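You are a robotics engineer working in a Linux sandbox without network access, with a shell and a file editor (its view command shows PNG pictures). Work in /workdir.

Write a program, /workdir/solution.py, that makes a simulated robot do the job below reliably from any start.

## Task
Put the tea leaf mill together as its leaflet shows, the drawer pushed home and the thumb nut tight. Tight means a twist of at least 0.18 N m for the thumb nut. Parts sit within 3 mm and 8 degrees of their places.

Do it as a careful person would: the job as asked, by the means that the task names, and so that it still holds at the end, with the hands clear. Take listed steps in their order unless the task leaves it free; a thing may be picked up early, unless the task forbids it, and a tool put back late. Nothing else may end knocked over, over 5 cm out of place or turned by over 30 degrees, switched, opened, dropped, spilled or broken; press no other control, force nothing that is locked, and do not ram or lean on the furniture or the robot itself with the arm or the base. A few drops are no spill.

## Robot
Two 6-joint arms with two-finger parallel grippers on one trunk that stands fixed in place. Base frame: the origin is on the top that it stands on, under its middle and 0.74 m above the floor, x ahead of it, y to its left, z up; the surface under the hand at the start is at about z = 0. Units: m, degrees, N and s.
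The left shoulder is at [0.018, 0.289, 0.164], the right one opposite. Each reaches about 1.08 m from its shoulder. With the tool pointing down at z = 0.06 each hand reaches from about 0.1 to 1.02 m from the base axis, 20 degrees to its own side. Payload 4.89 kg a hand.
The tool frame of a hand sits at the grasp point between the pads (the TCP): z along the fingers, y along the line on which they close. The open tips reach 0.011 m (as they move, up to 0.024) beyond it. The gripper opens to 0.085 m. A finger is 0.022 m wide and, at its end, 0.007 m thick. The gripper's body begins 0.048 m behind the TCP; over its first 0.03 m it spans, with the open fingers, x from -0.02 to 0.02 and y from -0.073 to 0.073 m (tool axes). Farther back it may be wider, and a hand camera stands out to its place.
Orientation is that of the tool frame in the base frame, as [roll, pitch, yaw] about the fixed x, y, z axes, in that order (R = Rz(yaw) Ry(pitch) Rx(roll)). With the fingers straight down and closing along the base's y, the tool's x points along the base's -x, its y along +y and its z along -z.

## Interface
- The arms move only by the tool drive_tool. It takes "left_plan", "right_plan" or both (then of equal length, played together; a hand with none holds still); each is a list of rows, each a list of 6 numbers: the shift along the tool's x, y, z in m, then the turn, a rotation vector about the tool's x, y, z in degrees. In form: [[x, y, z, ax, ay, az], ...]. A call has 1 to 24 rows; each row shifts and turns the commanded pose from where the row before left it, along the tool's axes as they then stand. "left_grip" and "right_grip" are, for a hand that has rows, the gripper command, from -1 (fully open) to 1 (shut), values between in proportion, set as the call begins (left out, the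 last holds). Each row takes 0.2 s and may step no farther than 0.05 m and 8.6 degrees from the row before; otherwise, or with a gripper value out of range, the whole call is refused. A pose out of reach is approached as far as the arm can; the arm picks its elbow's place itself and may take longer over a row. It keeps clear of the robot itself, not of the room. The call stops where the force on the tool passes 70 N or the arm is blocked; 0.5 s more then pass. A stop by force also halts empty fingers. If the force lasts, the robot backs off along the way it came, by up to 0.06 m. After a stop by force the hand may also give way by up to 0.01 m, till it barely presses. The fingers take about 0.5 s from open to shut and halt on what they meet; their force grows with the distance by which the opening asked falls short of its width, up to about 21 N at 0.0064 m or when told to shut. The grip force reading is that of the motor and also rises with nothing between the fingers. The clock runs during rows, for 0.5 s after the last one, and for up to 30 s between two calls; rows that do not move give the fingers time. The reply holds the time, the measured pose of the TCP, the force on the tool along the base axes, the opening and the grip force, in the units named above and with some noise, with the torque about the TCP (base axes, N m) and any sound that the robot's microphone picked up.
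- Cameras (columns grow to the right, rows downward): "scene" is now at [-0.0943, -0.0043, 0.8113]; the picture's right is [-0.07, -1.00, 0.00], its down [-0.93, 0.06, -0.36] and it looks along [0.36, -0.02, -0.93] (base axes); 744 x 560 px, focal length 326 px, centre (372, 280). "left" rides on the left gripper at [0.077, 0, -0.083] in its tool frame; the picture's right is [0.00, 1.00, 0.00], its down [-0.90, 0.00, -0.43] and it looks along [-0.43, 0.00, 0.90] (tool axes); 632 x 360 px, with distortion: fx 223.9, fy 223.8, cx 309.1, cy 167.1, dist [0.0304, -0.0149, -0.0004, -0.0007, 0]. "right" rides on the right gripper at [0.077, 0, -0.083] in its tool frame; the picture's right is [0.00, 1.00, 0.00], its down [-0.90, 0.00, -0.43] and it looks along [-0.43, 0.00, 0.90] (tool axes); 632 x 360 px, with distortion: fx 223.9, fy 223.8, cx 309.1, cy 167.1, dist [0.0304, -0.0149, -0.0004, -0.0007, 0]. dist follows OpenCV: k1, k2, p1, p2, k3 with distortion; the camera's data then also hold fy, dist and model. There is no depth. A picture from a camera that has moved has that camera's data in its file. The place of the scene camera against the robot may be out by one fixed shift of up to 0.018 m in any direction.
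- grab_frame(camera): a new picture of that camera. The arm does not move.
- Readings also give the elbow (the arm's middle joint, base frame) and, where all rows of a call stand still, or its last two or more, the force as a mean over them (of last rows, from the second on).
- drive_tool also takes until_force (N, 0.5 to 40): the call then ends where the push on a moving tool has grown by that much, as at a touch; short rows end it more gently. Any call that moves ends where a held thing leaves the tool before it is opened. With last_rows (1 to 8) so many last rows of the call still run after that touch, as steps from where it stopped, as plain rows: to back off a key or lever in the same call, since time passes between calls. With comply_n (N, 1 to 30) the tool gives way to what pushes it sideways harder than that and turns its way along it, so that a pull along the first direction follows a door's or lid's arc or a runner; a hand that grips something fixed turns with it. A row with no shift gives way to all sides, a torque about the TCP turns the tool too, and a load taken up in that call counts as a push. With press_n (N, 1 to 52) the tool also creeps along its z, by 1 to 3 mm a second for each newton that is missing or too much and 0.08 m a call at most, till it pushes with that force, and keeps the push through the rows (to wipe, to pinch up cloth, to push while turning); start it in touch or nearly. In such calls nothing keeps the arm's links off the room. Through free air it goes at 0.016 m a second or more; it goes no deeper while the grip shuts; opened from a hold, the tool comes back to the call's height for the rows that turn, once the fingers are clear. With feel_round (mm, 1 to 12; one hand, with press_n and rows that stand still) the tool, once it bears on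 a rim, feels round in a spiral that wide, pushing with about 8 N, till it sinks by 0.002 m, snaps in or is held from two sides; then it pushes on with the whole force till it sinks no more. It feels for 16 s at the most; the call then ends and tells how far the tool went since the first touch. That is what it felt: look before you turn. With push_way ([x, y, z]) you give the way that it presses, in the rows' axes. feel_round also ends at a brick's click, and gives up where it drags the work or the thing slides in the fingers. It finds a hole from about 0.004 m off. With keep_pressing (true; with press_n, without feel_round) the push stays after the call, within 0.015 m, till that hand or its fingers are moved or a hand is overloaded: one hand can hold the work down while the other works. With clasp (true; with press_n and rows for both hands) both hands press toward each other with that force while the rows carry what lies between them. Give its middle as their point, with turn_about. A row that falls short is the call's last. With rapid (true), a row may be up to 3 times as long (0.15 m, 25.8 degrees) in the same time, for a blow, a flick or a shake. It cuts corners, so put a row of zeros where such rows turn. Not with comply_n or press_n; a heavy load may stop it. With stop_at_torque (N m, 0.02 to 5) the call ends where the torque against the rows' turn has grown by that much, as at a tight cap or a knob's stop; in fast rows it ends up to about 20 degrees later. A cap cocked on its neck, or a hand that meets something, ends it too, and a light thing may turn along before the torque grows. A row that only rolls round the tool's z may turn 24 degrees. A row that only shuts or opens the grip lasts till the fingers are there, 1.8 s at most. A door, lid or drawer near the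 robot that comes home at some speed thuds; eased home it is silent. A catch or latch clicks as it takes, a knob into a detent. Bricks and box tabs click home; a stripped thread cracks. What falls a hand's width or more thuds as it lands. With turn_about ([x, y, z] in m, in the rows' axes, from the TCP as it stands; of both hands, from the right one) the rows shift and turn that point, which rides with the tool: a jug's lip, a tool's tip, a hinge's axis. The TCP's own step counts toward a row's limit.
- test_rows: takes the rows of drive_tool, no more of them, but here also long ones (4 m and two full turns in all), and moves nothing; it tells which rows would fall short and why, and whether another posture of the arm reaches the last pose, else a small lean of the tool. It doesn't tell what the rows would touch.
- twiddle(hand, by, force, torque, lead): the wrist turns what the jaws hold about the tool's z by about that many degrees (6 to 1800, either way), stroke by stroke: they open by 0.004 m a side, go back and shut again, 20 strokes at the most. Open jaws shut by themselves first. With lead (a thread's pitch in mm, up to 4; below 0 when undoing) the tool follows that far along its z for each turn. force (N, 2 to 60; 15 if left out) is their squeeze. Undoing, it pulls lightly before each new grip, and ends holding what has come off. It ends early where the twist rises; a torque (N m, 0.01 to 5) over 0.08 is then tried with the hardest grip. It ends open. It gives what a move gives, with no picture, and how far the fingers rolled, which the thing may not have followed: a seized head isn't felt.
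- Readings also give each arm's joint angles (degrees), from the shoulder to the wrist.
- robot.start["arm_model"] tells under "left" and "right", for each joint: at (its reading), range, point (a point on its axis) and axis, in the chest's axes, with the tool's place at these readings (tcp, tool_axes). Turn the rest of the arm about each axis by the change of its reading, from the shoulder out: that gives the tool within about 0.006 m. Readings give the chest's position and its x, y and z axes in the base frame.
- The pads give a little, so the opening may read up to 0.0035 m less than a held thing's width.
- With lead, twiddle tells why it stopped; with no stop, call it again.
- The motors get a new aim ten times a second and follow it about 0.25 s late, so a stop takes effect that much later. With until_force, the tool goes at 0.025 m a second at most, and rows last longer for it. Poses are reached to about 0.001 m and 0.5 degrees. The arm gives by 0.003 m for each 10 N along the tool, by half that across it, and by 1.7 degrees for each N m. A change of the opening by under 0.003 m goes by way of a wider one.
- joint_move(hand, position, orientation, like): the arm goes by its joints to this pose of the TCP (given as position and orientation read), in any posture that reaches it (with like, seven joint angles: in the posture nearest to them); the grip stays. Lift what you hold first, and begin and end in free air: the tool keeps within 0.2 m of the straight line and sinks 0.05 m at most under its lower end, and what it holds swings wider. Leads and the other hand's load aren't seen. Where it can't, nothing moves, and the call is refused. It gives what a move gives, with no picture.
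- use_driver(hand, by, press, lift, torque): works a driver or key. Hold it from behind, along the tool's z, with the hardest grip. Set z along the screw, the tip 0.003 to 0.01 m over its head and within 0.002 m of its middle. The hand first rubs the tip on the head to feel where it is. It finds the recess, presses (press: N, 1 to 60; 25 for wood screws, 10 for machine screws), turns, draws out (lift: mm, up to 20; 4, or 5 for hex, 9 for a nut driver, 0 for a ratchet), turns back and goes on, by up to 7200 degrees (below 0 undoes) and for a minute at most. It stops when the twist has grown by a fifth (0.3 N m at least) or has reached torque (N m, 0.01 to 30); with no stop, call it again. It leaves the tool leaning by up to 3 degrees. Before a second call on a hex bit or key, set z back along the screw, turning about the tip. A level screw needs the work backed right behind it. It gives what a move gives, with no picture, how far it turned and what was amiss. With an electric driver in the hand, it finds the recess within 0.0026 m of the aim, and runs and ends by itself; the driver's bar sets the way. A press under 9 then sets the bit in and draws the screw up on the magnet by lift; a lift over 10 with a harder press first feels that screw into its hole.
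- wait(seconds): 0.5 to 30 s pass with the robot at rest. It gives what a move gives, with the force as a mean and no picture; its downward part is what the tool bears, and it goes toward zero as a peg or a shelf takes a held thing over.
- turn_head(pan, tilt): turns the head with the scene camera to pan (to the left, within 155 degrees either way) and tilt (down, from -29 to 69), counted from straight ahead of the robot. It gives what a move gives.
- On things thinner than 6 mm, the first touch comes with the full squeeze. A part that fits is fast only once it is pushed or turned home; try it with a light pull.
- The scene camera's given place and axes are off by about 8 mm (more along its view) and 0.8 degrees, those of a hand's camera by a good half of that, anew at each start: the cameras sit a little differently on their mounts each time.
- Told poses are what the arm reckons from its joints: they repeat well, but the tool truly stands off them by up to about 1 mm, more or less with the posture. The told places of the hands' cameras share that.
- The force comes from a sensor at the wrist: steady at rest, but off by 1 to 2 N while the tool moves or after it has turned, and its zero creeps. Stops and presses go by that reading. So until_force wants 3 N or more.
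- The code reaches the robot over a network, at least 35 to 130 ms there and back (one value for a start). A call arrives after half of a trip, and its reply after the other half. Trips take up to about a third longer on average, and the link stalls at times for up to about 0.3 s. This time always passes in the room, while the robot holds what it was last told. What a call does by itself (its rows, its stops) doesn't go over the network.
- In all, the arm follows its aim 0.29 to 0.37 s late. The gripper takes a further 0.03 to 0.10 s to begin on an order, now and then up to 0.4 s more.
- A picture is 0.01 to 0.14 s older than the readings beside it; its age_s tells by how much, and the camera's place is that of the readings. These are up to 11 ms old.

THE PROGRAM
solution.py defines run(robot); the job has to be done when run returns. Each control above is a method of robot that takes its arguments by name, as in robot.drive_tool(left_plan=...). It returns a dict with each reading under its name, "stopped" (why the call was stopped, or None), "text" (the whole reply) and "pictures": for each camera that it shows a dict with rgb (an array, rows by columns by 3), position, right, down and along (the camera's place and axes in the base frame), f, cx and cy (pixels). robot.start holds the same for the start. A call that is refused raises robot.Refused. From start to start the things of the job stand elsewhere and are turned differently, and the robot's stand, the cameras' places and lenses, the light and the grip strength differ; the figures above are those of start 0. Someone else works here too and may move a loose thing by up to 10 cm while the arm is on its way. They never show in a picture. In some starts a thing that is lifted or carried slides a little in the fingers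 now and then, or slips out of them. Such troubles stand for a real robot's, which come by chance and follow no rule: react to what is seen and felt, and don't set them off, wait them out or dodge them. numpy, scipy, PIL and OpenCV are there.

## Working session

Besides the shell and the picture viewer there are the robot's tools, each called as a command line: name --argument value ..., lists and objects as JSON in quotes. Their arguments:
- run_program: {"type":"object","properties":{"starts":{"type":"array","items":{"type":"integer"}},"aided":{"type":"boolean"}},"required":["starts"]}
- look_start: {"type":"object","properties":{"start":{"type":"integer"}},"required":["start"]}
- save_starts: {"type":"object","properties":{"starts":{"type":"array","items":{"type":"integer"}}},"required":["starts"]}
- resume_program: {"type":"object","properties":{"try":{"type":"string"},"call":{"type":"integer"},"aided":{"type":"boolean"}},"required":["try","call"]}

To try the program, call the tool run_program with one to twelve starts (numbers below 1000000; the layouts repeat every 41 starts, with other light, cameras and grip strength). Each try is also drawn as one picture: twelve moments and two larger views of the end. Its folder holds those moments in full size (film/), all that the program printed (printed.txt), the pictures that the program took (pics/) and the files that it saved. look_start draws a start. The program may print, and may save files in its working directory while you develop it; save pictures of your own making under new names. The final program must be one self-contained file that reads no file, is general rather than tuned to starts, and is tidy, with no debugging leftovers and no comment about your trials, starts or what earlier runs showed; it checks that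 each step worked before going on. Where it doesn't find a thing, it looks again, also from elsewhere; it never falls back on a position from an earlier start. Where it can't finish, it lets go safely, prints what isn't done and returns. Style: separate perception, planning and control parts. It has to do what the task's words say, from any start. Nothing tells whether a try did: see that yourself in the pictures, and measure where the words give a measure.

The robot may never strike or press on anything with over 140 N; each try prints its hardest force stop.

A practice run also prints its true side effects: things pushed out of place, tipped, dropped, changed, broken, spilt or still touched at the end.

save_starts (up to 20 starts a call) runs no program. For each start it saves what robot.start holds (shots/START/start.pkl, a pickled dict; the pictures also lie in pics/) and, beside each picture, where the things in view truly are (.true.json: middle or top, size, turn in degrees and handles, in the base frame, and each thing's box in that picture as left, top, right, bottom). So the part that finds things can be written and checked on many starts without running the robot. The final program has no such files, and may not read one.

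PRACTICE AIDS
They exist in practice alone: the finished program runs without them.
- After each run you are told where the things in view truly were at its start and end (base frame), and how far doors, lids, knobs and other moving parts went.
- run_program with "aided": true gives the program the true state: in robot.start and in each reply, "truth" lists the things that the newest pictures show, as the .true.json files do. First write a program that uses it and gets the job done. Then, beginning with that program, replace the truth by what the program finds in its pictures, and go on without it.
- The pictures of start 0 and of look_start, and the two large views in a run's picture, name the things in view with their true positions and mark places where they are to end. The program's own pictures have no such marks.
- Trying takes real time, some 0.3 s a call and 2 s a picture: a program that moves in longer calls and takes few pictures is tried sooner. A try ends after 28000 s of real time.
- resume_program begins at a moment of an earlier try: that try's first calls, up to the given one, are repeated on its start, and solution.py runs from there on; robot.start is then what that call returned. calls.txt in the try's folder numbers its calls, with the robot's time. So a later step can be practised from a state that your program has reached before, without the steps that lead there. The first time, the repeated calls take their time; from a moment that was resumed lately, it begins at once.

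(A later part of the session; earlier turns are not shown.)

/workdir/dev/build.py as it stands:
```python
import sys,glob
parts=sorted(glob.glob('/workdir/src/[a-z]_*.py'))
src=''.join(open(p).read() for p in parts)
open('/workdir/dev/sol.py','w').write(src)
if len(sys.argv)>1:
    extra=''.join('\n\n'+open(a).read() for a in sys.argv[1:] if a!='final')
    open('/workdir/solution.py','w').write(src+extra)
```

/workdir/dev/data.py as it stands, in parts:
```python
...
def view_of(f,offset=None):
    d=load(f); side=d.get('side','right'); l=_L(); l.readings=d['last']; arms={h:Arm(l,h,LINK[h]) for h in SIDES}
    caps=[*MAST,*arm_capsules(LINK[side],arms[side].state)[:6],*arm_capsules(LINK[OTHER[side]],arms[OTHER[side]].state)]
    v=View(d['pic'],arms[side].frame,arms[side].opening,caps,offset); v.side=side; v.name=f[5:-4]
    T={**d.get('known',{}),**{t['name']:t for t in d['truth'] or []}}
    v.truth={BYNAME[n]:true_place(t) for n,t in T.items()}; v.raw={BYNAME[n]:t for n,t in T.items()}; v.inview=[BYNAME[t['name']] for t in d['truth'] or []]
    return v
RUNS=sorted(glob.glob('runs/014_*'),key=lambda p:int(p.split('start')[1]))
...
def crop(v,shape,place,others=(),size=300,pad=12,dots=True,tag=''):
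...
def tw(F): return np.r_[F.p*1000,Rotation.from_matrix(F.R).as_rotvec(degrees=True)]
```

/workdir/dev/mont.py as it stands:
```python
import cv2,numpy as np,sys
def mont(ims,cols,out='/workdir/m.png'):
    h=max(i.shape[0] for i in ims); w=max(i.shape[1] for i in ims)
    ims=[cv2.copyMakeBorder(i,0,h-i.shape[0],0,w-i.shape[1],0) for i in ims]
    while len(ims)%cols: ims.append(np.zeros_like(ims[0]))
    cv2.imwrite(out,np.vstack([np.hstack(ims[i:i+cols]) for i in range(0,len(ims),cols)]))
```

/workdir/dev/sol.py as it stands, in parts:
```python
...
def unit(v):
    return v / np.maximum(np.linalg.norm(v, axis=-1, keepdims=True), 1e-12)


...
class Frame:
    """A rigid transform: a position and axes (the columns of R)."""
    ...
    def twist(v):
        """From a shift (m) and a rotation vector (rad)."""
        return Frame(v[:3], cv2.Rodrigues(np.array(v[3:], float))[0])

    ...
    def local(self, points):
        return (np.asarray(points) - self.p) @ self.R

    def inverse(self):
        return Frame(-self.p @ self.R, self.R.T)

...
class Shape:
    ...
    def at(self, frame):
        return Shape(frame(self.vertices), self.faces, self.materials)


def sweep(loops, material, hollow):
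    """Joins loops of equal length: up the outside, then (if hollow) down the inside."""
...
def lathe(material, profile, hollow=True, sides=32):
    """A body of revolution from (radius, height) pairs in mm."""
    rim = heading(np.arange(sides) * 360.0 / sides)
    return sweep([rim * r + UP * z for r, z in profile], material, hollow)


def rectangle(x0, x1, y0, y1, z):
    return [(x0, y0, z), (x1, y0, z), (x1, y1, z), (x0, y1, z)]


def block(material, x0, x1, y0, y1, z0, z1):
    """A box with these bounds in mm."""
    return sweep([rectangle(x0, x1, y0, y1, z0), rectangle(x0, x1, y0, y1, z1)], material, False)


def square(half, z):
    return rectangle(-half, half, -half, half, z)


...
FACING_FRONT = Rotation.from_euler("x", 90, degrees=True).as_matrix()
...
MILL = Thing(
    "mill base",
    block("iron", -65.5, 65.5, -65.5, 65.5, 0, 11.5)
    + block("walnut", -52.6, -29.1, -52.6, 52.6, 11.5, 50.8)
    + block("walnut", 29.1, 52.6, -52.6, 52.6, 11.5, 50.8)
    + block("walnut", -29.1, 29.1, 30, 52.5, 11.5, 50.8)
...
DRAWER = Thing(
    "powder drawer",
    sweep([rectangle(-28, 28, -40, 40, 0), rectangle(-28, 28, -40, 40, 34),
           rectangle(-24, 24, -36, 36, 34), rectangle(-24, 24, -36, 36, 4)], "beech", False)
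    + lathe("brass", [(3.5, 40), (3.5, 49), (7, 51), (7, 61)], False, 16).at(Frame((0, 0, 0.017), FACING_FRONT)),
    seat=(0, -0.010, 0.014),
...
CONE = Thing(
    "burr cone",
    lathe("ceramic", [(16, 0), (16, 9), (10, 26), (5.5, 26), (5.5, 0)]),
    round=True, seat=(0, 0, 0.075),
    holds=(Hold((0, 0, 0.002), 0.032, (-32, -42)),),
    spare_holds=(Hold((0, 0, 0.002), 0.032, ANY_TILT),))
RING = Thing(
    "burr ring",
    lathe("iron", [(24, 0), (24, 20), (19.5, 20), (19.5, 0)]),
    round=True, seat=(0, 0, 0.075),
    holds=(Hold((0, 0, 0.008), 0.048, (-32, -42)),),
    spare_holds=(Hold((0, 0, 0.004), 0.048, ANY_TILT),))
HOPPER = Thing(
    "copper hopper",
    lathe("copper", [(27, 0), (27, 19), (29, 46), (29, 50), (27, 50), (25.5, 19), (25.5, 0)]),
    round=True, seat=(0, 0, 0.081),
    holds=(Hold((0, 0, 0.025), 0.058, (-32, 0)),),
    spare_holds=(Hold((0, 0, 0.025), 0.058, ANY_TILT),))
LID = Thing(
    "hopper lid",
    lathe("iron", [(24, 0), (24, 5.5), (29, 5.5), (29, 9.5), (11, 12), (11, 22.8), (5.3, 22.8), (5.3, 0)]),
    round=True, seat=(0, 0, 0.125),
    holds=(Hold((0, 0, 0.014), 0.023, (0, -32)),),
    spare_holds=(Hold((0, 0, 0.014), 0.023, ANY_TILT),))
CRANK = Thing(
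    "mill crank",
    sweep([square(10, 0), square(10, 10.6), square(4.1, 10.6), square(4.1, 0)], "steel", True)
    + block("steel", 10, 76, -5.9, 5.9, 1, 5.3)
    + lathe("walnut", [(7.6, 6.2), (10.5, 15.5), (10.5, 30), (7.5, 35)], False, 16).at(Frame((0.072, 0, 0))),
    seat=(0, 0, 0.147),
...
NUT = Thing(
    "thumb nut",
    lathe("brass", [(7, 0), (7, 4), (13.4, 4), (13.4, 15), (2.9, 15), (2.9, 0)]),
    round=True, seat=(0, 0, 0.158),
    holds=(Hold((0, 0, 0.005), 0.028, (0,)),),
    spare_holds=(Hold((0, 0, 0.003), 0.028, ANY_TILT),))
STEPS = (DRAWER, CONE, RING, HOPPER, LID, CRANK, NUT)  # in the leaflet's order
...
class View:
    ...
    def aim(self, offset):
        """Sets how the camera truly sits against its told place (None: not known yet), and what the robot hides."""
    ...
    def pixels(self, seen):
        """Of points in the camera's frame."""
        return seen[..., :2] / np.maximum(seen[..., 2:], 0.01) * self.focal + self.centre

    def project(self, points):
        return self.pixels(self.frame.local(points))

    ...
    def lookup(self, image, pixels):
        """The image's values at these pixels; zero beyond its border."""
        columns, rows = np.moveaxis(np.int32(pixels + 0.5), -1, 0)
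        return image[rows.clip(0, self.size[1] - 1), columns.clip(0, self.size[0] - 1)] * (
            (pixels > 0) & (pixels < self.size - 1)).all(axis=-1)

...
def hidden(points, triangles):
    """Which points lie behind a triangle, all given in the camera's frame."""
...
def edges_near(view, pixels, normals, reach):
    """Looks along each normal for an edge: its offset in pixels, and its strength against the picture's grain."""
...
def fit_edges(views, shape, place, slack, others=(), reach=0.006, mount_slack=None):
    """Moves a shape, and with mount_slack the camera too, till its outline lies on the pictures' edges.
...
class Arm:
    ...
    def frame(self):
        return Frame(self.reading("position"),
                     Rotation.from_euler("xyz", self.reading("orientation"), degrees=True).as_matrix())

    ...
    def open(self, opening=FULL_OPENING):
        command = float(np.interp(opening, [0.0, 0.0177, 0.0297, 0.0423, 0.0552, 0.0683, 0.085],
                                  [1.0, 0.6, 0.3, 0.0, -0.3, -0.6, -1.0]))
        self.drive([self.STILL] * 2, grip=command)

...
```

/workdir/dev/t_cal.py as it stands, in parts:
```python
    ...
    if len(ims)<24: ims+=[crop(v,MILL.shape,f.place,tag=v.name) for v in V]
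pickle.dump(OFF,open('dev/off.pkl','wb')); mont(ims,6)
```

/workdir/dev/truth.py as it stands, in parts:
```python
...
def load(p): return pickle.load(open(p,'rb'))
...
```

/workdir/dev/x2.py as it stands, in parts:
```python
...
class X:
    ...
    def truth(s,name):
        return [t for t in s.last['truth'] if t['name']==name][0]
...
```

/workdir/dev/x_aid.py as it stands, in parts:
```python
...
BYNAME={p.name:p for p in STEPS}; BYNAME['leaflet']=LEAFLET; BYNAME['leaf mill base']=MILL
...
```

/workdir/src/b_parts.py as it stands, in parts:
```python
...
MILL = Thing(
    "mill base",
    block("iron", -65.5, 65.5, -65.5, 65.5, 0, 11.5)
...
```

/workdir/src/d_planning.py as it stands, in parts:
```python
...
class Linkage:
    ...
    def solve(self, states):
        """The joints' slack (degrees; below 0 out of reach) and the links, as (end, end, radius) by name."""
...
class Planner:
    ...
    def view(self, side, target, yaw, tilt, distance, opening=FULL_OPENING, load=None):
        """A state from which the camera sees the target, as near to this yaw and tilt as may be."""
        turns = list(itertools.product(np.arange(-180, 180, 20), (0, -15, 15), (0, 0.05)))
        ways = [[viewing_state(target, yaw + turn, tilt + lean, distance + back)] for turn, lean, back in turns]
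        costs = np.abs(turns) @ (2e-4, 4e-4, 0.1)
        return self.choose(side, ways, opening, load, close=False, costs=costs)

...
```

View /workdir/m.png

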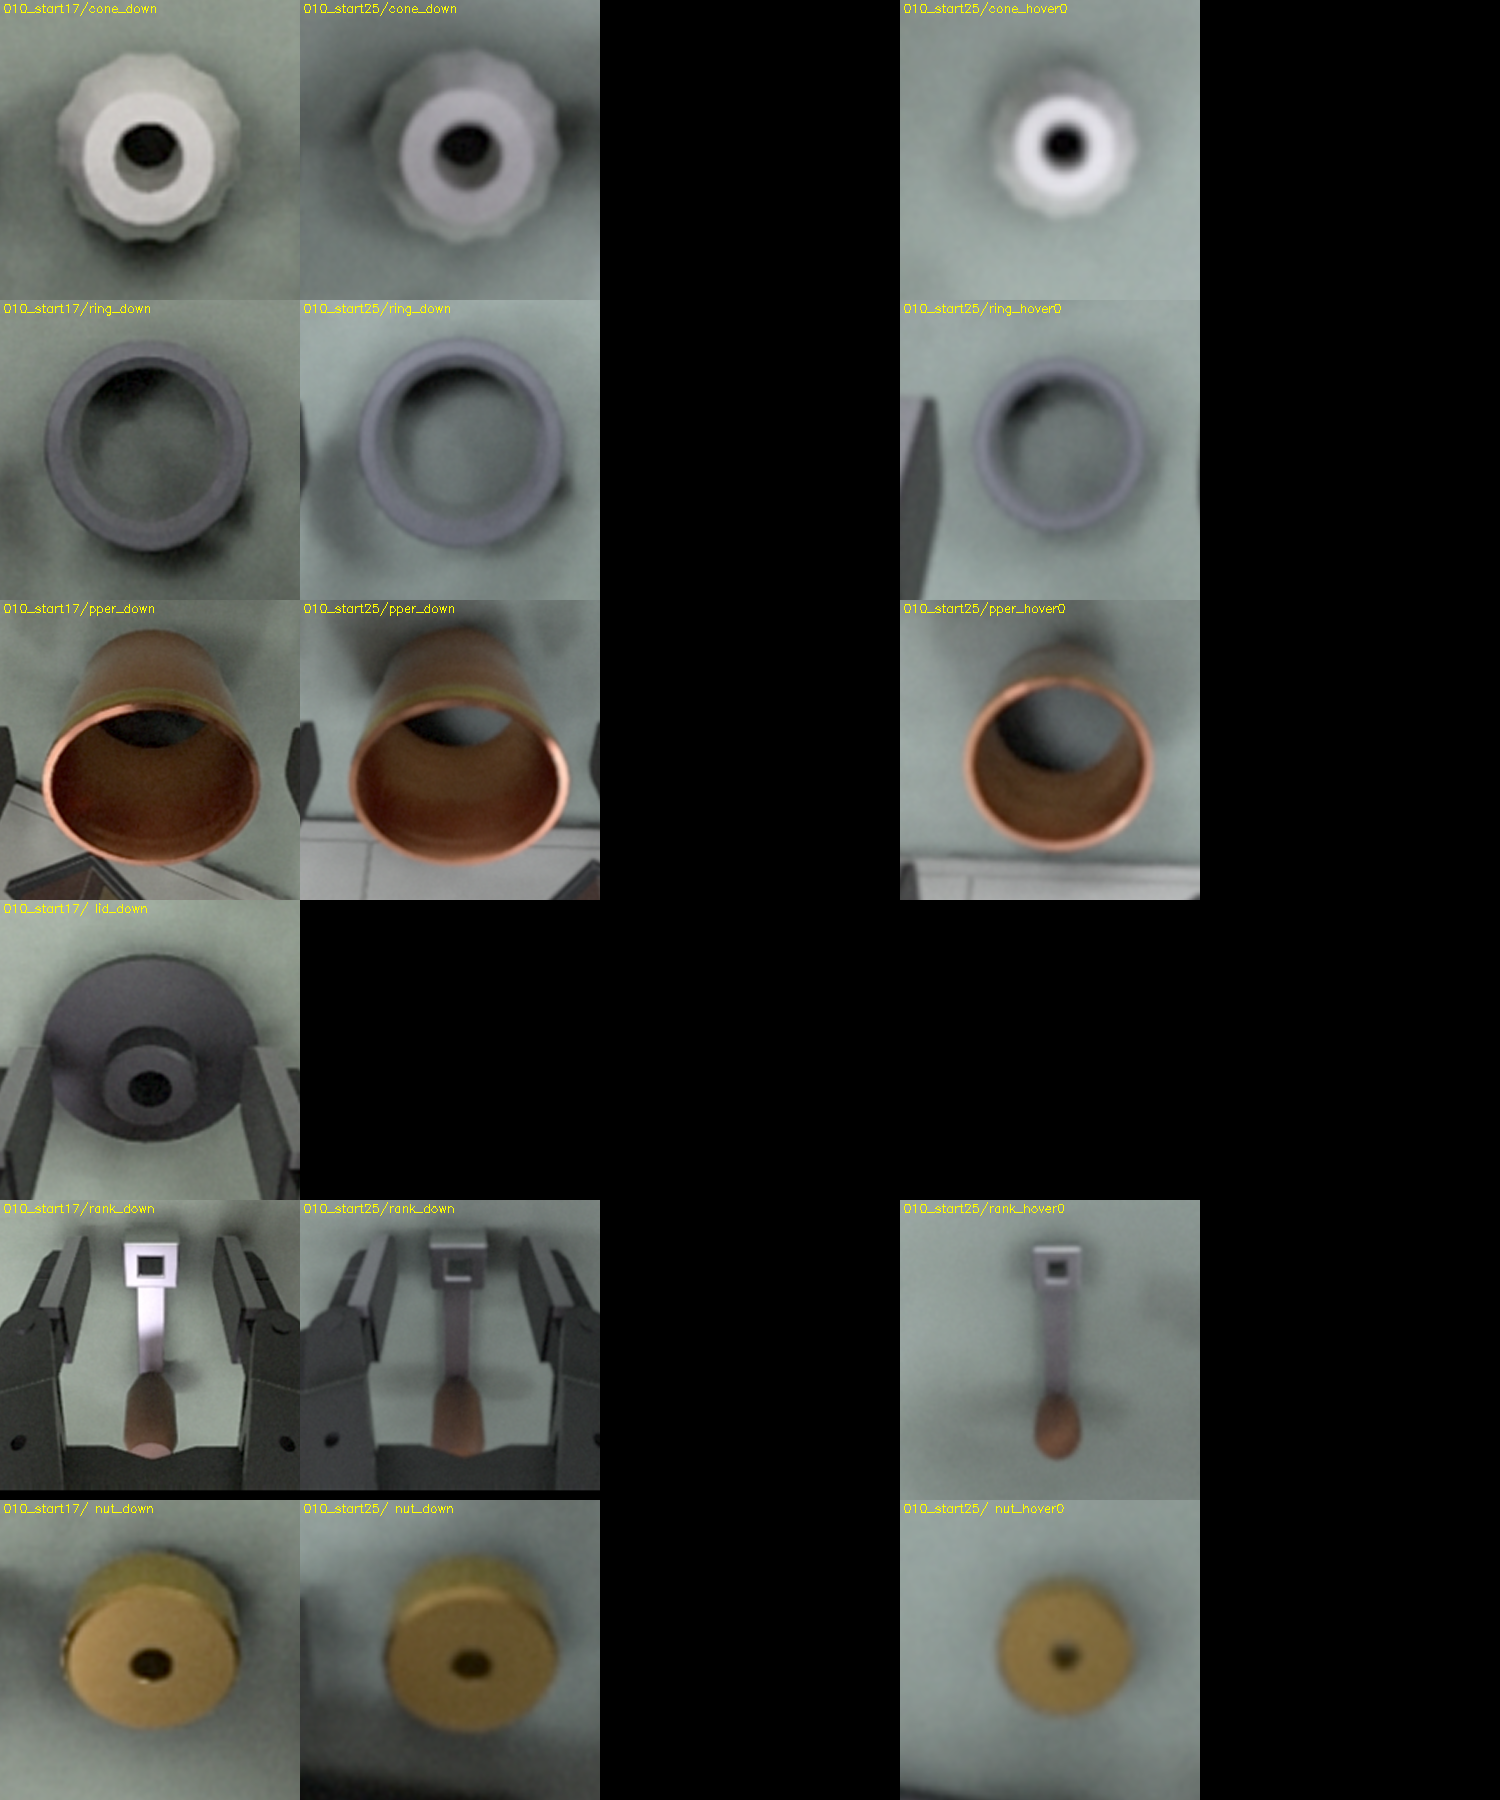

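```bash
cd /workdir && cat > dev/bundle.py <<'EOF'
from data import *
import sys,time
B={
MILL:(lambda d: block("iron",-d['p'],d['p'],-d['p'],d['p'],0,d['pz'])+block("walnut",-d['b'],-d['s'],-d['b'],d['b'],d['pz'],d['bz'])+block("walnut",d['s'],d['b'],-d['b'],d['b'],d['pz'],d['bz'])
   +block("walnut",-d['s'],d['s'],30,d['b']-.1,d['pz'],d['bz'])+block("walnut",-d['t'],d['t'],-d['t'],d['t'],d['bz'],d['tz'])
   +lathe("brass",[(d['ro'],d['tz']),(d['ro'],d['rz']),(d['ri'],d['rz']),(d['ri'],d['tz'])],sides=48)+lathe("steel",[(d['sr'],d['tz']),(d['sr'],d['sz'])],False,16)
   +block("steel",-d['q'],d['q'],-d['q'],d['q'],d['sz'],d['qz'])+lathe("steel",[(d['th'],d['qz']),(d['th'],d['tip'])],False,16),
   dict(p=65.5,pz=11.5,b=52.6,s=29.1,bz=50.8,t=55.1,tz=75,ro=32.9,ri=25.5,rz=81.4,sr=5.1,sz=147.5,q=3.7,qz=158,th=2.8,tip=170)),
DRAWER:(lambda d: sweep([rectangle(-d['a'],d['a'],-d['b'],d['b'],0),rectangle(-d['a'],d['a'],-d['b'],d['b'],d['z']),rectangle(-d['ai'],d['ai'],-d['bf'],d['bi'],d['z']),rectangle(-d['ai'],d['ai'],-d['bf'],d['bi'],d['f'])],"beech",False)
   +lathe("brass",[(d['r1'],d['b']),(d['r1'],d['k1']),(d['r2'],d['k2']),(d['r2'],d['k3']),(d['r3'],d['k4'])],False,16).at(Frame((0,0,d['kz']/1e3),FACING_FRONT)),
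   dict(a=28,b=40,z=34,ai=24,bi=36,bf=36,f=4,r1=3.5,k1=48,r2=7,k2=51,k3=58,r3=5,k4=61,kz=17)),
CONE:(lambda d: lathe("ceramic",[(d['r0'],0),(d['r1'],d['z1']),(d['r2'],d['z']),(d['h'],d['z']),(d['h2'],0)]),dict(r0=15.5,r1=15.5,z1=9,r2=10,z=26,h=5.5,h2=5.5)),
RING:(lambda d: lathe("iron",[(d['r'],0),(d['r'],d['z']),(d['h'],d['z']),(d['h2'],0)]),dict(r=24,z=20,h=19.5,h2=19.5)),
HOPPER:(lambda d: lathe("copper",[(d['r0'],0),(d['r1'],19),(d['r2'],44),(d['r3'],d['z']),(d['h3'],d['z']),(d['h1'],19),(d['h0'],0)]),dict(r0=27,r1=27,r2=29,r3=29,z=50,h3=27,h1=25.5,h0=25.5)),
LID:(lambda d: lathe("iron",[(d['r0'],0),(d['r0'],d['z0']),(d['r'],d['z0']),(d['r'],d['z1']),(d['b'],d['z2']),(d['b'],d['z']),(d['h'],d['z']),(d['h'],0)]),dict(r0=24,z0=5.5,r=29,z1=9.5,b=11,z2=12,z=22.8,h=5.3)),
CRANK:(lambda d: sweep([square(d['a'],0),square(d['a'],d['z']),square(d['h'],d['z']),square(d['h'],0)],"steel",True)+block("steel",d['a'],d['e'],-d['w'],d['w'],d['z0'],d['z1'])
   +lathe("walnut",[(d['k0'],d['kz0']),(d['k1'],d['kz1']),(d['k1'],d['kz2']),(d['k2'],d['kz3'])],False,16).at(Frame((d['kx']/1e3,0,0))),
   dict(a=10,z=10.6,h=4.1,e=76,w=5.9,z0=1,z1=5.3,k0=7.6,kz0=6.2,k1=10.5,kz1=15.5,kz2=30,k2=7.5,kz3=35,kx=72)),
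NUT:(lambda d: lathe("brass",[(d['r0'],0),(d['r0'],d['z0']),(d['r'],d['z0']),(d['r'],d['z1']),(d['r2'],d['z']),(d['h'],d['z']),(d['h'],0)]),dict(r0=7,z0=4,r=13.6,z1=14,r2=12.6,z=15,h=2.9)),
}
if os.path.exists('dev/dims.pkl') and 'fresh' not in sys.argv:
    for t,d in load('dev/dims.pkl').items(): B[BYNAME[t]][1].update({k:v for k,v in d.items() if k in B[BYNAME[t]][1]})
D0={t:dict(B[t][1]) for t in B}
def outline2(view,shape,place,others,spacing=2.5):
    seen=view.frame.inverse()*place; corners=seen(shape.vertices)
    facing=(np.sum((shape.normals@seen.R.T)*corners[shape.faces[:,0]],axis=1)<0)[shape.edge_faces]
    ends=shape.edge_ends[(facing[:,0]!=facing[:,1])|facing.all(axis=1)&shape.creased]
    spans=np.diff(view.pixels(corners[ends]),axis=1)[:,0]; lengths=np.minimum(np.linalg.norm(spans,axis=1),400)
    marks=np.arange(spacing/2,lengths.sum(),spacing); edge=np.searchsorted(np.cumsum(lengths),marks); share=((np.cumsum(lengths)[edge]-marks)/lengths[edge])[:,None]
    E=ends[edge]; points=shape.vertices[E[:,0]]*share+shape.vertices[E[:,1]]*(1-share); normals=unit(spans[edge])@[[0,1],[-1,0]]; pixels=view.pixels(seen(points))
    shown=(seen(points)[:,2]>0.03)&view.lookup(view.open,pixels+2*normals)&view.lookup(view.open,pixels-2*normals)
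    for other,where in[(shape,place),*others]: shown[shown]=~hidden(seen(points[shown]),view.frame.local(where(other.vertices))[other.faces])
    return points[shown],normals[shown],E[shown],share[shown]
OFF=load('dev/off.pkl'); views=[]
for r in RUNS:
    for f in sorted(glob.glob(r+'/*.pkl')):
        if load(f)['side']=='right' and 'survey' not in f: v=view_of(f,OFF[r]); v.run=r; v.things=[t for t in v.inview if t in B]; views.append(v)
for r in('runs/010_start17','runs/010_start25'):
    V=[]
    for f in sorted(glob.glob(r+'/*_hover0.pkl')+glob.glob(r+'/*_down.pkl')):
        v=view_of(f,Frame()); v.run=r; v.things=[t for t in v.inview if t in B and v.truth[t].p[2]<0.002 and (t is not MILL or 'cone' in f)]; V.append(v)
    off=Frame()
    for t in(LID,NUT,CONE):
        W=[v for v in V if t in v.things and t.name[-4:] in v.name]; off=off*fit_edges(W,t.shape,W[0].truth[t],(1,1,.1,0,0,0),reach=0.008,mount_slack=(4,4,4,.5,.5,.5)).offset
        for v in V: v.aim(off)
    OFF[r]=off; views+=V
idx={}; sig=[]; 
def var(key,s):
    if key not in idx: idx[key]=np.arange(len(sig),len(sig)+len(s)); sig.extend(s)
    return idx[key]
deg=np.pi/180
def pkey(v,t): return (v.run,t.name,tuple(np.round(v.truth[t].p,3)))
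for t in B: var(t.name,[0.6]*len(B[t][1]))
for v in views:
    var(v.run,[.005]*3+[deg]*3); var((v.run,'f'),[0.004 if 'f' in sys.argv else 1e-7]); var(v.name,[.0004]*3+[.08*deg]*3); v.f0=v.focal.copy()
    for t in v.things: var(pkey(v,t),[.001,.001,1e-7,1e-7,1e-7,1e-7 if t.round else deg])
sig=np.array(sig); x=np.zeros(len(sig)); print(len(views),len(x))
def setv(v): v.frame=v.told*OFF[v.run]*Frame.twist(x[idx[v.run]]+x[idx[v.name]]); v.focal=v.f0*(1+x[idx[v.run,'f']][0])
def place(v,t): return v.truth[t]*Frame.twist(x[idx[pkey(v,t)]])
for span in(3,2,1.5,1.5,1.5,1.5):
    S={}; dV={}
    for t,(b,d) in B.items():
        d.update({k:D0[t][k]+x[i] for k,i in zip(d,idx[t.name])}); S[t]=b(d); dV[t]=np.stack([(b({**d,k:d[k]+.01}).vertices-S[t].vertices)/.01 for k in d],-1)
    H=np.diag(1/sig**2); g=-x/sig**2; res=[]
    for v in views:
        setv(v)
        for t in v.things:
            P=place(v,t)
            if np.linalg.norm(P.p-v.frame.p)>(0.4 if t is MILL else 0.28): continue
            p,n,E,sh=outline2(v,S[t],P,[(S[o],place(v,o)) for o in v.things if o is not t and np.linalg.norm(v.truth[o].p-P.p)<.25])
            if len(p)<15: continue
            q=v.frame.local(P(p)); uv=v.pixels(q); o,st=edges_near(v,uv,n,span)
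            pull=n*v.focal/q[:,2:]; pull=np.c_[pull,-np.sum(pull*q[:,:2],1)/q[:,2]]; own=pull@v.frame.R.T@P.R; cam=np.c_[-pull,-np.cross(q,pull)]
            dd=np.einsum('ni,nik->nk',own,dV[t][E[:,0]]*sh[...,None]+dV[t][E[:,1]]*(1-sh[...,None]))
            J=np.c_[own,np.cross(p,own),cam,cam,np.sum(n*(uv-v.centre),1),dd]; I=np.r_[idx[pkey(v,t)],idx[v.run],idx[v.name],idx[v.run,'f'],idx[t.name]]
            w=np.clip((st-2)/6,0,1)/(1+(o/(span*.35))**2)**2/1.0
            H[np.ix_(I,I)]+=J.T@(w[:,None]*J); g[I]+=J.T@(w*o); res.append(o[st>4])
    x+=np.linalg.solve(H*sig*sig[:,None],g*sig)*sig; print('median miss',np.median(np.abs(np.concatenate(res))),flush=True)
sd=np.sqrt(np.diag(np.linalg.inv(H*sig*sig[:,None])))*sig
for t,(b,d) in B.items(): print(t.name,' '.join('%s=%.2f%s'%(k,D0[t][k]+x[i],'?' if sd[i]>.25 else '') for k,i in zip(d,idx[t.name])))
for r in OFF: print(r,tw(OFF[r]*Frame.twist(x[idx[r]])),'change',x[idx[r]]*([1e3]*3+[1/deg]*3),'f',x[idx[r,'f']]*100)
J=np.array([x[idx[v.name]]*([1e3]*3+[1/deg]*3) for v in views]); print('view jitter sd',J.std(0))
for k in('cal0','cal1','cal2','cal3'): print(k,J[[k in v.name for v in views]].mean(0),J[[k in v.name for v in views]].std(0))
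pickle.dump({t.name:{k:D0[t][k]+x[i] for k,i in zip(B[t][1],idx[t.name])} for t in B},open('dev/dims.pkl','wb'))
for v in views: setv(v)
pickle.dump(dict(off={r:OFF[r]*Frame.twist(x[idx[r]]) for r in OFF},frames={v.name:v.frame for v in views},places={v.name:{t.name:place(v,t) for t in v.things} for v in views}),open('dev/gold.pkl','wb'))
ims=[]
for t in STEPS:
    c=sorted([v for v in views if t in v.things and v.lookup(v.open,v.project(v.truth[t](t.middle)))],key=lambda v:np.linalg.norm(v.truth[t].p-v.frame.p))
    ims+=[crop(v,S[t],place(v,t),size=250,tag=v.name[4:]) for v in [c[i] for i in(0,1,3,5,8,12,16)]]
mont(ims,7)
EOF
rm -f m.png; time python3 dev/bundle.py fresh f
```

```text
Traceback (most recent call last):
  File "/workdir/dev/bundle.py", line 44, in <module>
    W=[v for v in V if t in v.things and t.name[-4:] in v.name]; off=off*fit_edges(W,t.shape,W[0].truth[t],(1,1,.1,0,0,0),reach=0.008,mount_slack=(4,4,4,.5,.5,.5)).offset
                                                                                             ~^^^
IndexError: list index out of range

real	0m8.317s
user	0m6.627s
sys	0m1.409s
```

View /workdir/m.png

```text
The path /workdir/m.png does not exist. Please provide a valid path.
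```

```bash
cd /workdir && sed -i 's/; off=off\*fit_edges(W,t.shape/\n        if W: off=off*fit_edges(W,t.shape/' dev/bundle.py; rm -f m.png; time python3 dev/bundle.py fresh f
```

```text
148 1762
median miss 0.8376044854521751
median miss 0.5274341506883502
median miss 0.40559542179107666
median miss 0.3640260025858879
median miss 0.333053894340992
median miss 0.3146844133734703
mill base p=65.27 pz=10.68 b=52.60 s=29.19 bz=50.10 t=55.26 tz=74.60 ro=32.58 ri=25.67 rz=80.48 sr=4.94 sz=147.65? q=3.55 qz=157.61? th=2.43 tip=169.95?
powder drawer a=27.64 b=39.70 z=34.03 ai=24.47 bi=36.47 bf=36.30 f=3.24 r1=3.36 k1=47.62 r2=7.14 k2=50.62 k3=58.05 r3=5.30 k4=60.08 kz=17.12
burr cone r0=15.91 r1=16.16 z1=9.28? r2=10.12 z=25.80 h=4.99 h2=5.17
burr ring r=23.69 z=19.57 h=19.63 h2=19.01
copper hopper r0=27.48 r1=27.09 r2=28.95 r3=29.05 z=49.63 h3=26.86 h1=25.31 h0=24.78
hopper lid r0=24.06? z0=5.88 r=28.90 z1=9.59 b=11.20 z2=11.27 z=22.52 h=5.02
mill crank a=9.63 z=10.51 h=4.12 e=76.00? w=5.61 z0=1.30? z1=4.14? k0=7.77? kz0=6.03? k1=10.54 kz1=15.73? kz2=30.04? k2=8.00 kz3=34.52 kx=71.77
thumb nut r0=7.00? z0=3.70? r=13.69 z1=13.68? r2=13.07 z=14.89 h=2.79
runs/014_start1 [ 0.615 -3.258  4.591  0.374 -0.288 -0.087] change [ 0.28  -0.448  0.175 -0.104 -0.081 -0.091] f [0.169]
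runs/014_start2 [ 0.975  1.425 -1.445 -0.622  0.322 -0.122] change [-0.552 -0.828  0.736 -0.137  0.229 -0.252] f [-0.046]
runs/014_start3 [ 0.695 -3.81   3.82  -0.442  0.448 -0.489] change [ 0.731  0.322  0.644  0.076 -0.181  0.137] f [-0.267]
runs/014_start4 [ 2.817 -2.318  0.968 -0.187 -0.154  0.202] change [-0.053 -0.334 -0.846 -0.107  0.112 -0.171] f [0.215]
runs/014_start5 [-3.282 -0.813 -1.855 -0.257 -0.515  0.461] change [-0.086  1.191 -1.701  0.257 -0.016 -0.196] f [0.552]
runs/014_start7 [-0.371  0.987  0.87  -0.178 -0.259 -0.161] change [-0.595  2.376 -0.042  0.406  0.009  0.425] f [-0.016]
runs/014_start9 [ 2.807  0.786  2.491 -0.391 -0.687 -0.057] change [ 0.985  1.426 -0.46   0.218 -0.234  0.024] f [0.104]
runs/014_start10 [ 1.254  3.401  1.432 -0.147  0.171  0.478] change [-0.159  0.701  0.181  0.144  0.015  0.041] f [-0.214]
runs/014_start12 [ 0.361  2.835  0.549 -0.346  0.403 -1.036] change [-0.334  0.033 -0.355 -0.042  0.041  0.143] f [0.309]
runs/014_start16 [-0.876  6.636 12.587  0.457  0.162 -0.601] change [-0.861 -1.413 -1.154 -0.307  0.126  0.101] f [0.235]
runs/014_start18 [-0.826 -0.936  4.562 -0.434  0.008  0.182] change [-0.231  0.227 -0.892  0.046 -0.015  0.144] f [0.384]
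runs/014_start28 [-0.686  1.883  2.863  0.703  0.206 -0.176] change [-0.593 -0.487 -1.042 -0.009  0.101  0.06 ] f [0.403]
runs/010_start17 [ 0.112 -0.616  0.2   -0.716 -0.01  -0.077] change [-0.077 -0.23  -0.729 -0.085 -0.074 -0.09 ] f [0.147]
runs/010_start25 [-2.102  1.241  1.451 -0.119 -0.153 -0.185] change [-0.041  0.193 -1.03   0.128  0.041 -0.237] f [-0.111]
view jitter sd [0.165 0.169 0.179 0.031 0.033 0.031]
cal0 [ 0.011  0.018 -0.076  0.007 -0.003  0.004] [0.083 0.157 0.076 0.04  0.022 0.009]
cal1 [-0.053 -0.105  0.116  0.003 -0.008 -0.001] [0.236 0.189 0.142 0.041 0.045 0.015]
cal2 [ 0.112 -0.048  0.228 -0.003  0.019  0.007] [0.238 0.187 0.086 0.04  0.048 0.011]
cal3 [-0.027  0.023 -0.141  0.011  0.003  0.006] [0.137 0.115 0.107 0.02  0.027 0.016]
real	0m23.953s
user	0m34.473s
sys	0m1.275s
```

View /workdir/m.png

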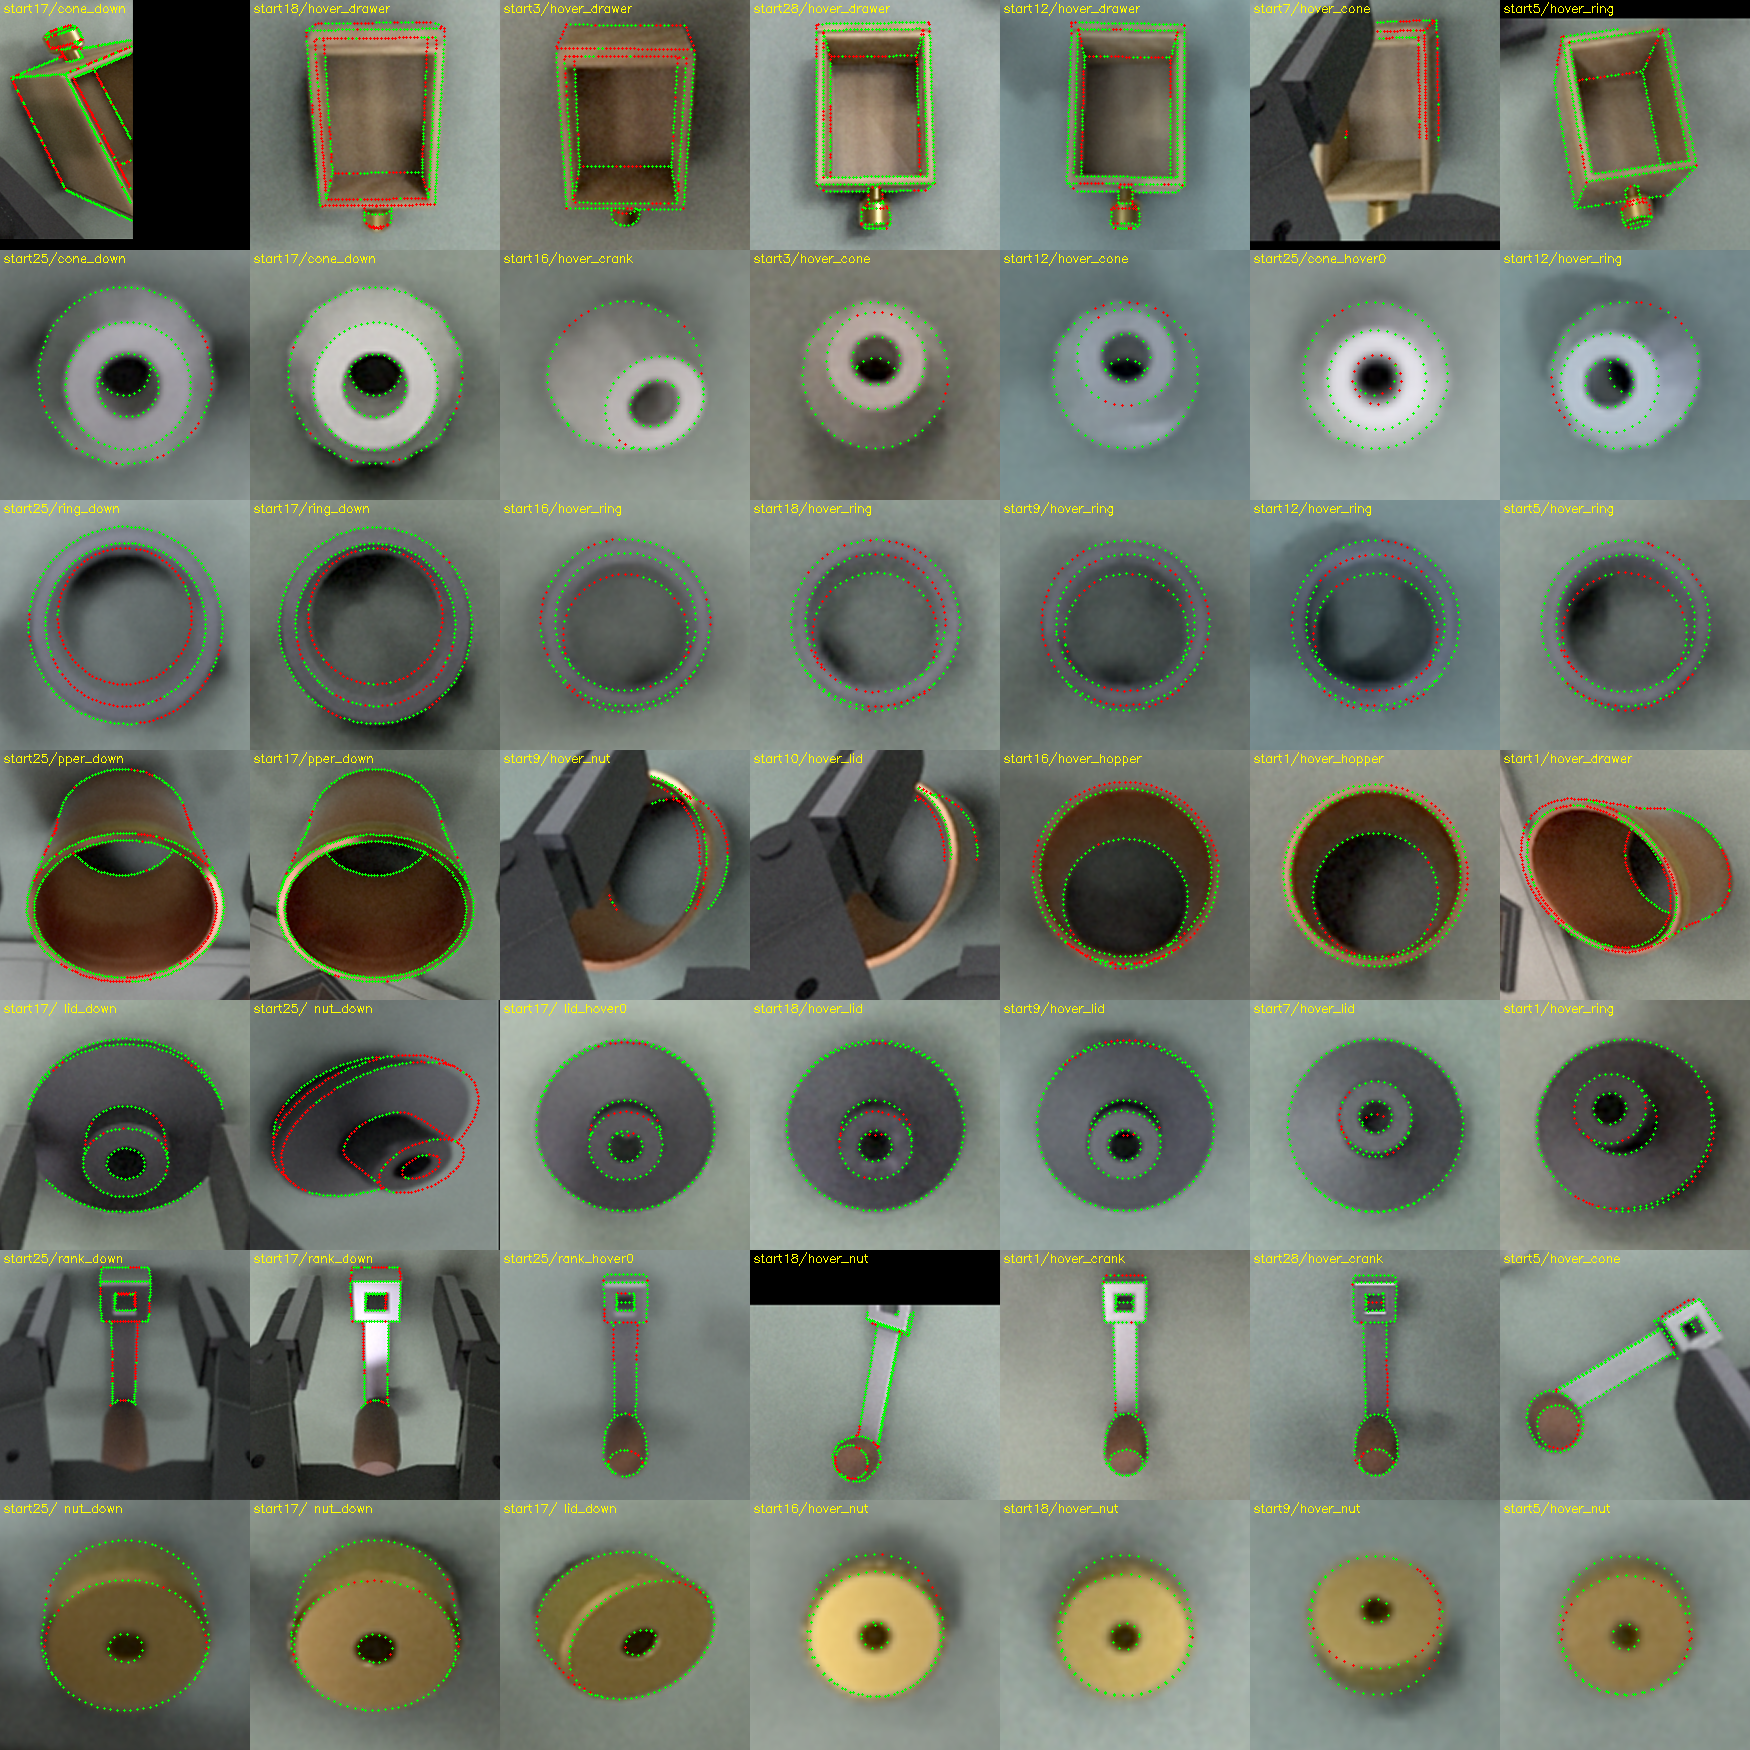

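```bash
cd /workdir && sed -i 's/for span in(3,2,1.5,1.5,1.5,1.5):/for span in(4,4,3,3,3,2,2,2,2,1.5,1.5,1.5,1.5,1.5):/; s/var(v.name,\[.0004\]\*3+\[.08\*deg\]\*3)/var(v.name,[.0008]*3+[.2*deg]*3)/; s#/(1+(o/(span\*.35))\*\*2)\*\*2/1.0#/(1+(o/(span*.5))**2)**2/1.0#' dev/bundle.py; rm -f m.png; time python3 dev/bundle.py f
```

```text
Traceback (most recent call last):
  File "/workdir/dev/bundle.py", line 22, in <module>
    for t,d in load('dev/dims.pkl').items(): B[BYNAME[t]][1].update({k:v for k,v in d.items() if k in B[BYNAME[t]][1]})
                                               ~~~~~~^^^
KeyError: 'mill base'

real	0m0.685s
user	0m0.744s
sys	0m0.066s
```

View /workdir/m.png

```text
The path /workdir/m.png does not exist. Please provide a valid path.
```

```bash
cd /workdir && sed -i 's/"mill base"/"leaf mill base"/' src/b_parts.py && python3 dev/build.py && rm -f m.png dev/dims.pkl; time python3 dev/bundle.py f
```

```text
148 1762
median miss 0.9154195003211498
median miss 0.5299583580344915
median miss 0.4079401530325413
median miss 0.36624766513705254
median miss 0.3432513177394867
median miss 0.3137970305979252
median miss 0.2971923314034939
median miss 0.28908467292785645
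median miss 0.2851018086075783
median miss 0.2732817865908146
median miss 0.267308896407485
median miss 0.2631326620467007
median miss 0.2608432127162814
median miss 0.2588310809805989
leaf mill base p=65.59 pz=7.97 b=52.68 s=29.10 bz=47.72 t=55.37 tz=72.66 ro=32.67 ri=25.75 rz=78.63 sr=4.95 sz=147.13? q=3.53 qz=156.36 th=1.88 tip=169.36
powder drawer a=27.60 b=39.93 z=33.50 ai=24.51 bi=36.19 bf=36.41 f=3.12 r1=3.69 k1=48.24? r2=7.73 k2=47.98 k3=58.14 r3=5.76 k4=60.03 kz=16.62
burr cone r0=16.00 r1=16.15 z1=9.18? r2=10.13 z=25.23 h=4.93 h2=5.00
burr ring r=23.67 z=18.74 h=19.69 h2=18.03
copper hopper r0=27.69 r1=27.14 r2=29.07 r3=29.13 z=49.09 h3=26.80 h1=25.06 h0=24.39
hopper lid r0=24.51? z0=5.12 r=28.83 z1=8.97 b=11.48 z2=10.95 z=21.64 h=5.00
mill crank a=9.46 z=9.71 h=4.16 e=75.94? w=5.40 z0=2.54? z1=3.22 k0=8.14 kz0=5.88? k1=10.53 kz1=15.63? kz2=29.44? k2=8.04 kz3=33.85 kx=71.65
thumb nut r0=7.00? z0=3.26 r=13.91 z1=12.89? r2=13.04 z=14.36 h=2.93
runs/014_start1 [ 0.893 -4.699  4.223  0.065 -0.404 -0.183] change [ 0.556 -1.892 -0.182 -0.414 -0.198 -0.186] f [0.549]
runs/014_start2 [ 1.112  1.032 -0.896 -0.576  0.435 -0.662] change [-0.417 -1.226  1.282 -0.09   0.343 -0.791] f [0.179]
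runs/014_start3 [ 0.335 -2.68   3.454 -0.181  0.507 -0.289] change [ 0.363  1.451  0.285  0.336 -0.122  0.338] f [0.268]
runs/014_start4 [ 2.239 -2.184  2.111 -0.151  0.012  0.138] change [-0.625 -0.198  0.3   -0.071  0.278 -0.235] f [0.133]
runs/014_start5 [-4.374 -1.332 -0.312 -0.338 -0.311  0.326] change [-1.17   0.67  -0.153  0.177  0.189 -0.33 ] f [0.403]
runs/014_start7 [ 0.035  0.886 -0.046 -0.161 -0.347  0.078] change [-0.193  2.288 -0.961  0.424 -0.08   0.663] f [0.645]
runs/014_start9 [ 1.487  1.648  2.179 -0.193 -0.407  0.033] change [-0.338  2.289 -0.753  0.416  0.046  0.114] f [0.662]
runs/014_start10 [ 1.462  2.925  1.422 -0.193  0.057  0.459] change [ 0.045  0.223  0.169  0.097 -0.099  0.021] f [0.259]
runs/014_start12 [ 0.893  3.232  0.851 -0.232  0.28  -0.866] change [ 0.187  0.44  -0.048  0.073 -0.081  0.314] f [0.696]
runs/014_start16 [-0.139  5.577 13.663  0.283 -0.086 -0.343] change [-0.111 -2.448 -0.063 -0.48  -0.122  0.361] f [0.039]
runs/014_start18 [-0.75  -0.079  4.754 -0.197  0.072  0.305] change [-0.154  1.082 -0.692  0.284  0.047  0.267] f [0.867]
runs/014_start28 [-0.474 -0.663  3.625  0.171  0.092  0.21 ] change [-0.372 -3.022 -0.248 -0.542 -0.012  0.447] f [0.14]
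runs/010_start17 [-0.228 -0.429  1.09  -0.65   0.041 -0.152] change [-0.418 -0.052  0.163 -0.019 -0.022 -0.165] f [-0.106]
runs/010_start25 [-2.311  0.791  1.316 -0.075 -0.229 -0.081] change [-0.251 -0.256 -1.167  0.173 -0.036 -0.132] f [-0.339]
view jitter sd [0.337 0.421 0.535 0.13  0.088 0.069]
cal0 [-0.01   0.161 -0.041 -0.042 -0.012  0.003] [0.219 0.297 0.196 0.076 0.053 0.039]
cal1 [-0.158 -0.446  0.416  0.01  -0.003  0.01 ] [0.252 0.279 0.499 0.059 0.079 0.02 ]
cal2 [ 0.091 -0.206  0.798  0.014  0.023  0.013] [0.397 0.223 0.148 0.057 0.099 0.026]
cal3 [-0.128 -0.179 -0.741  0.134  0.01   0.004] [0.244 0.339 0.332 0.077 0.057 0.038]
real	0m50.290s
user	1m16.372s
sys	0m1.880s
```

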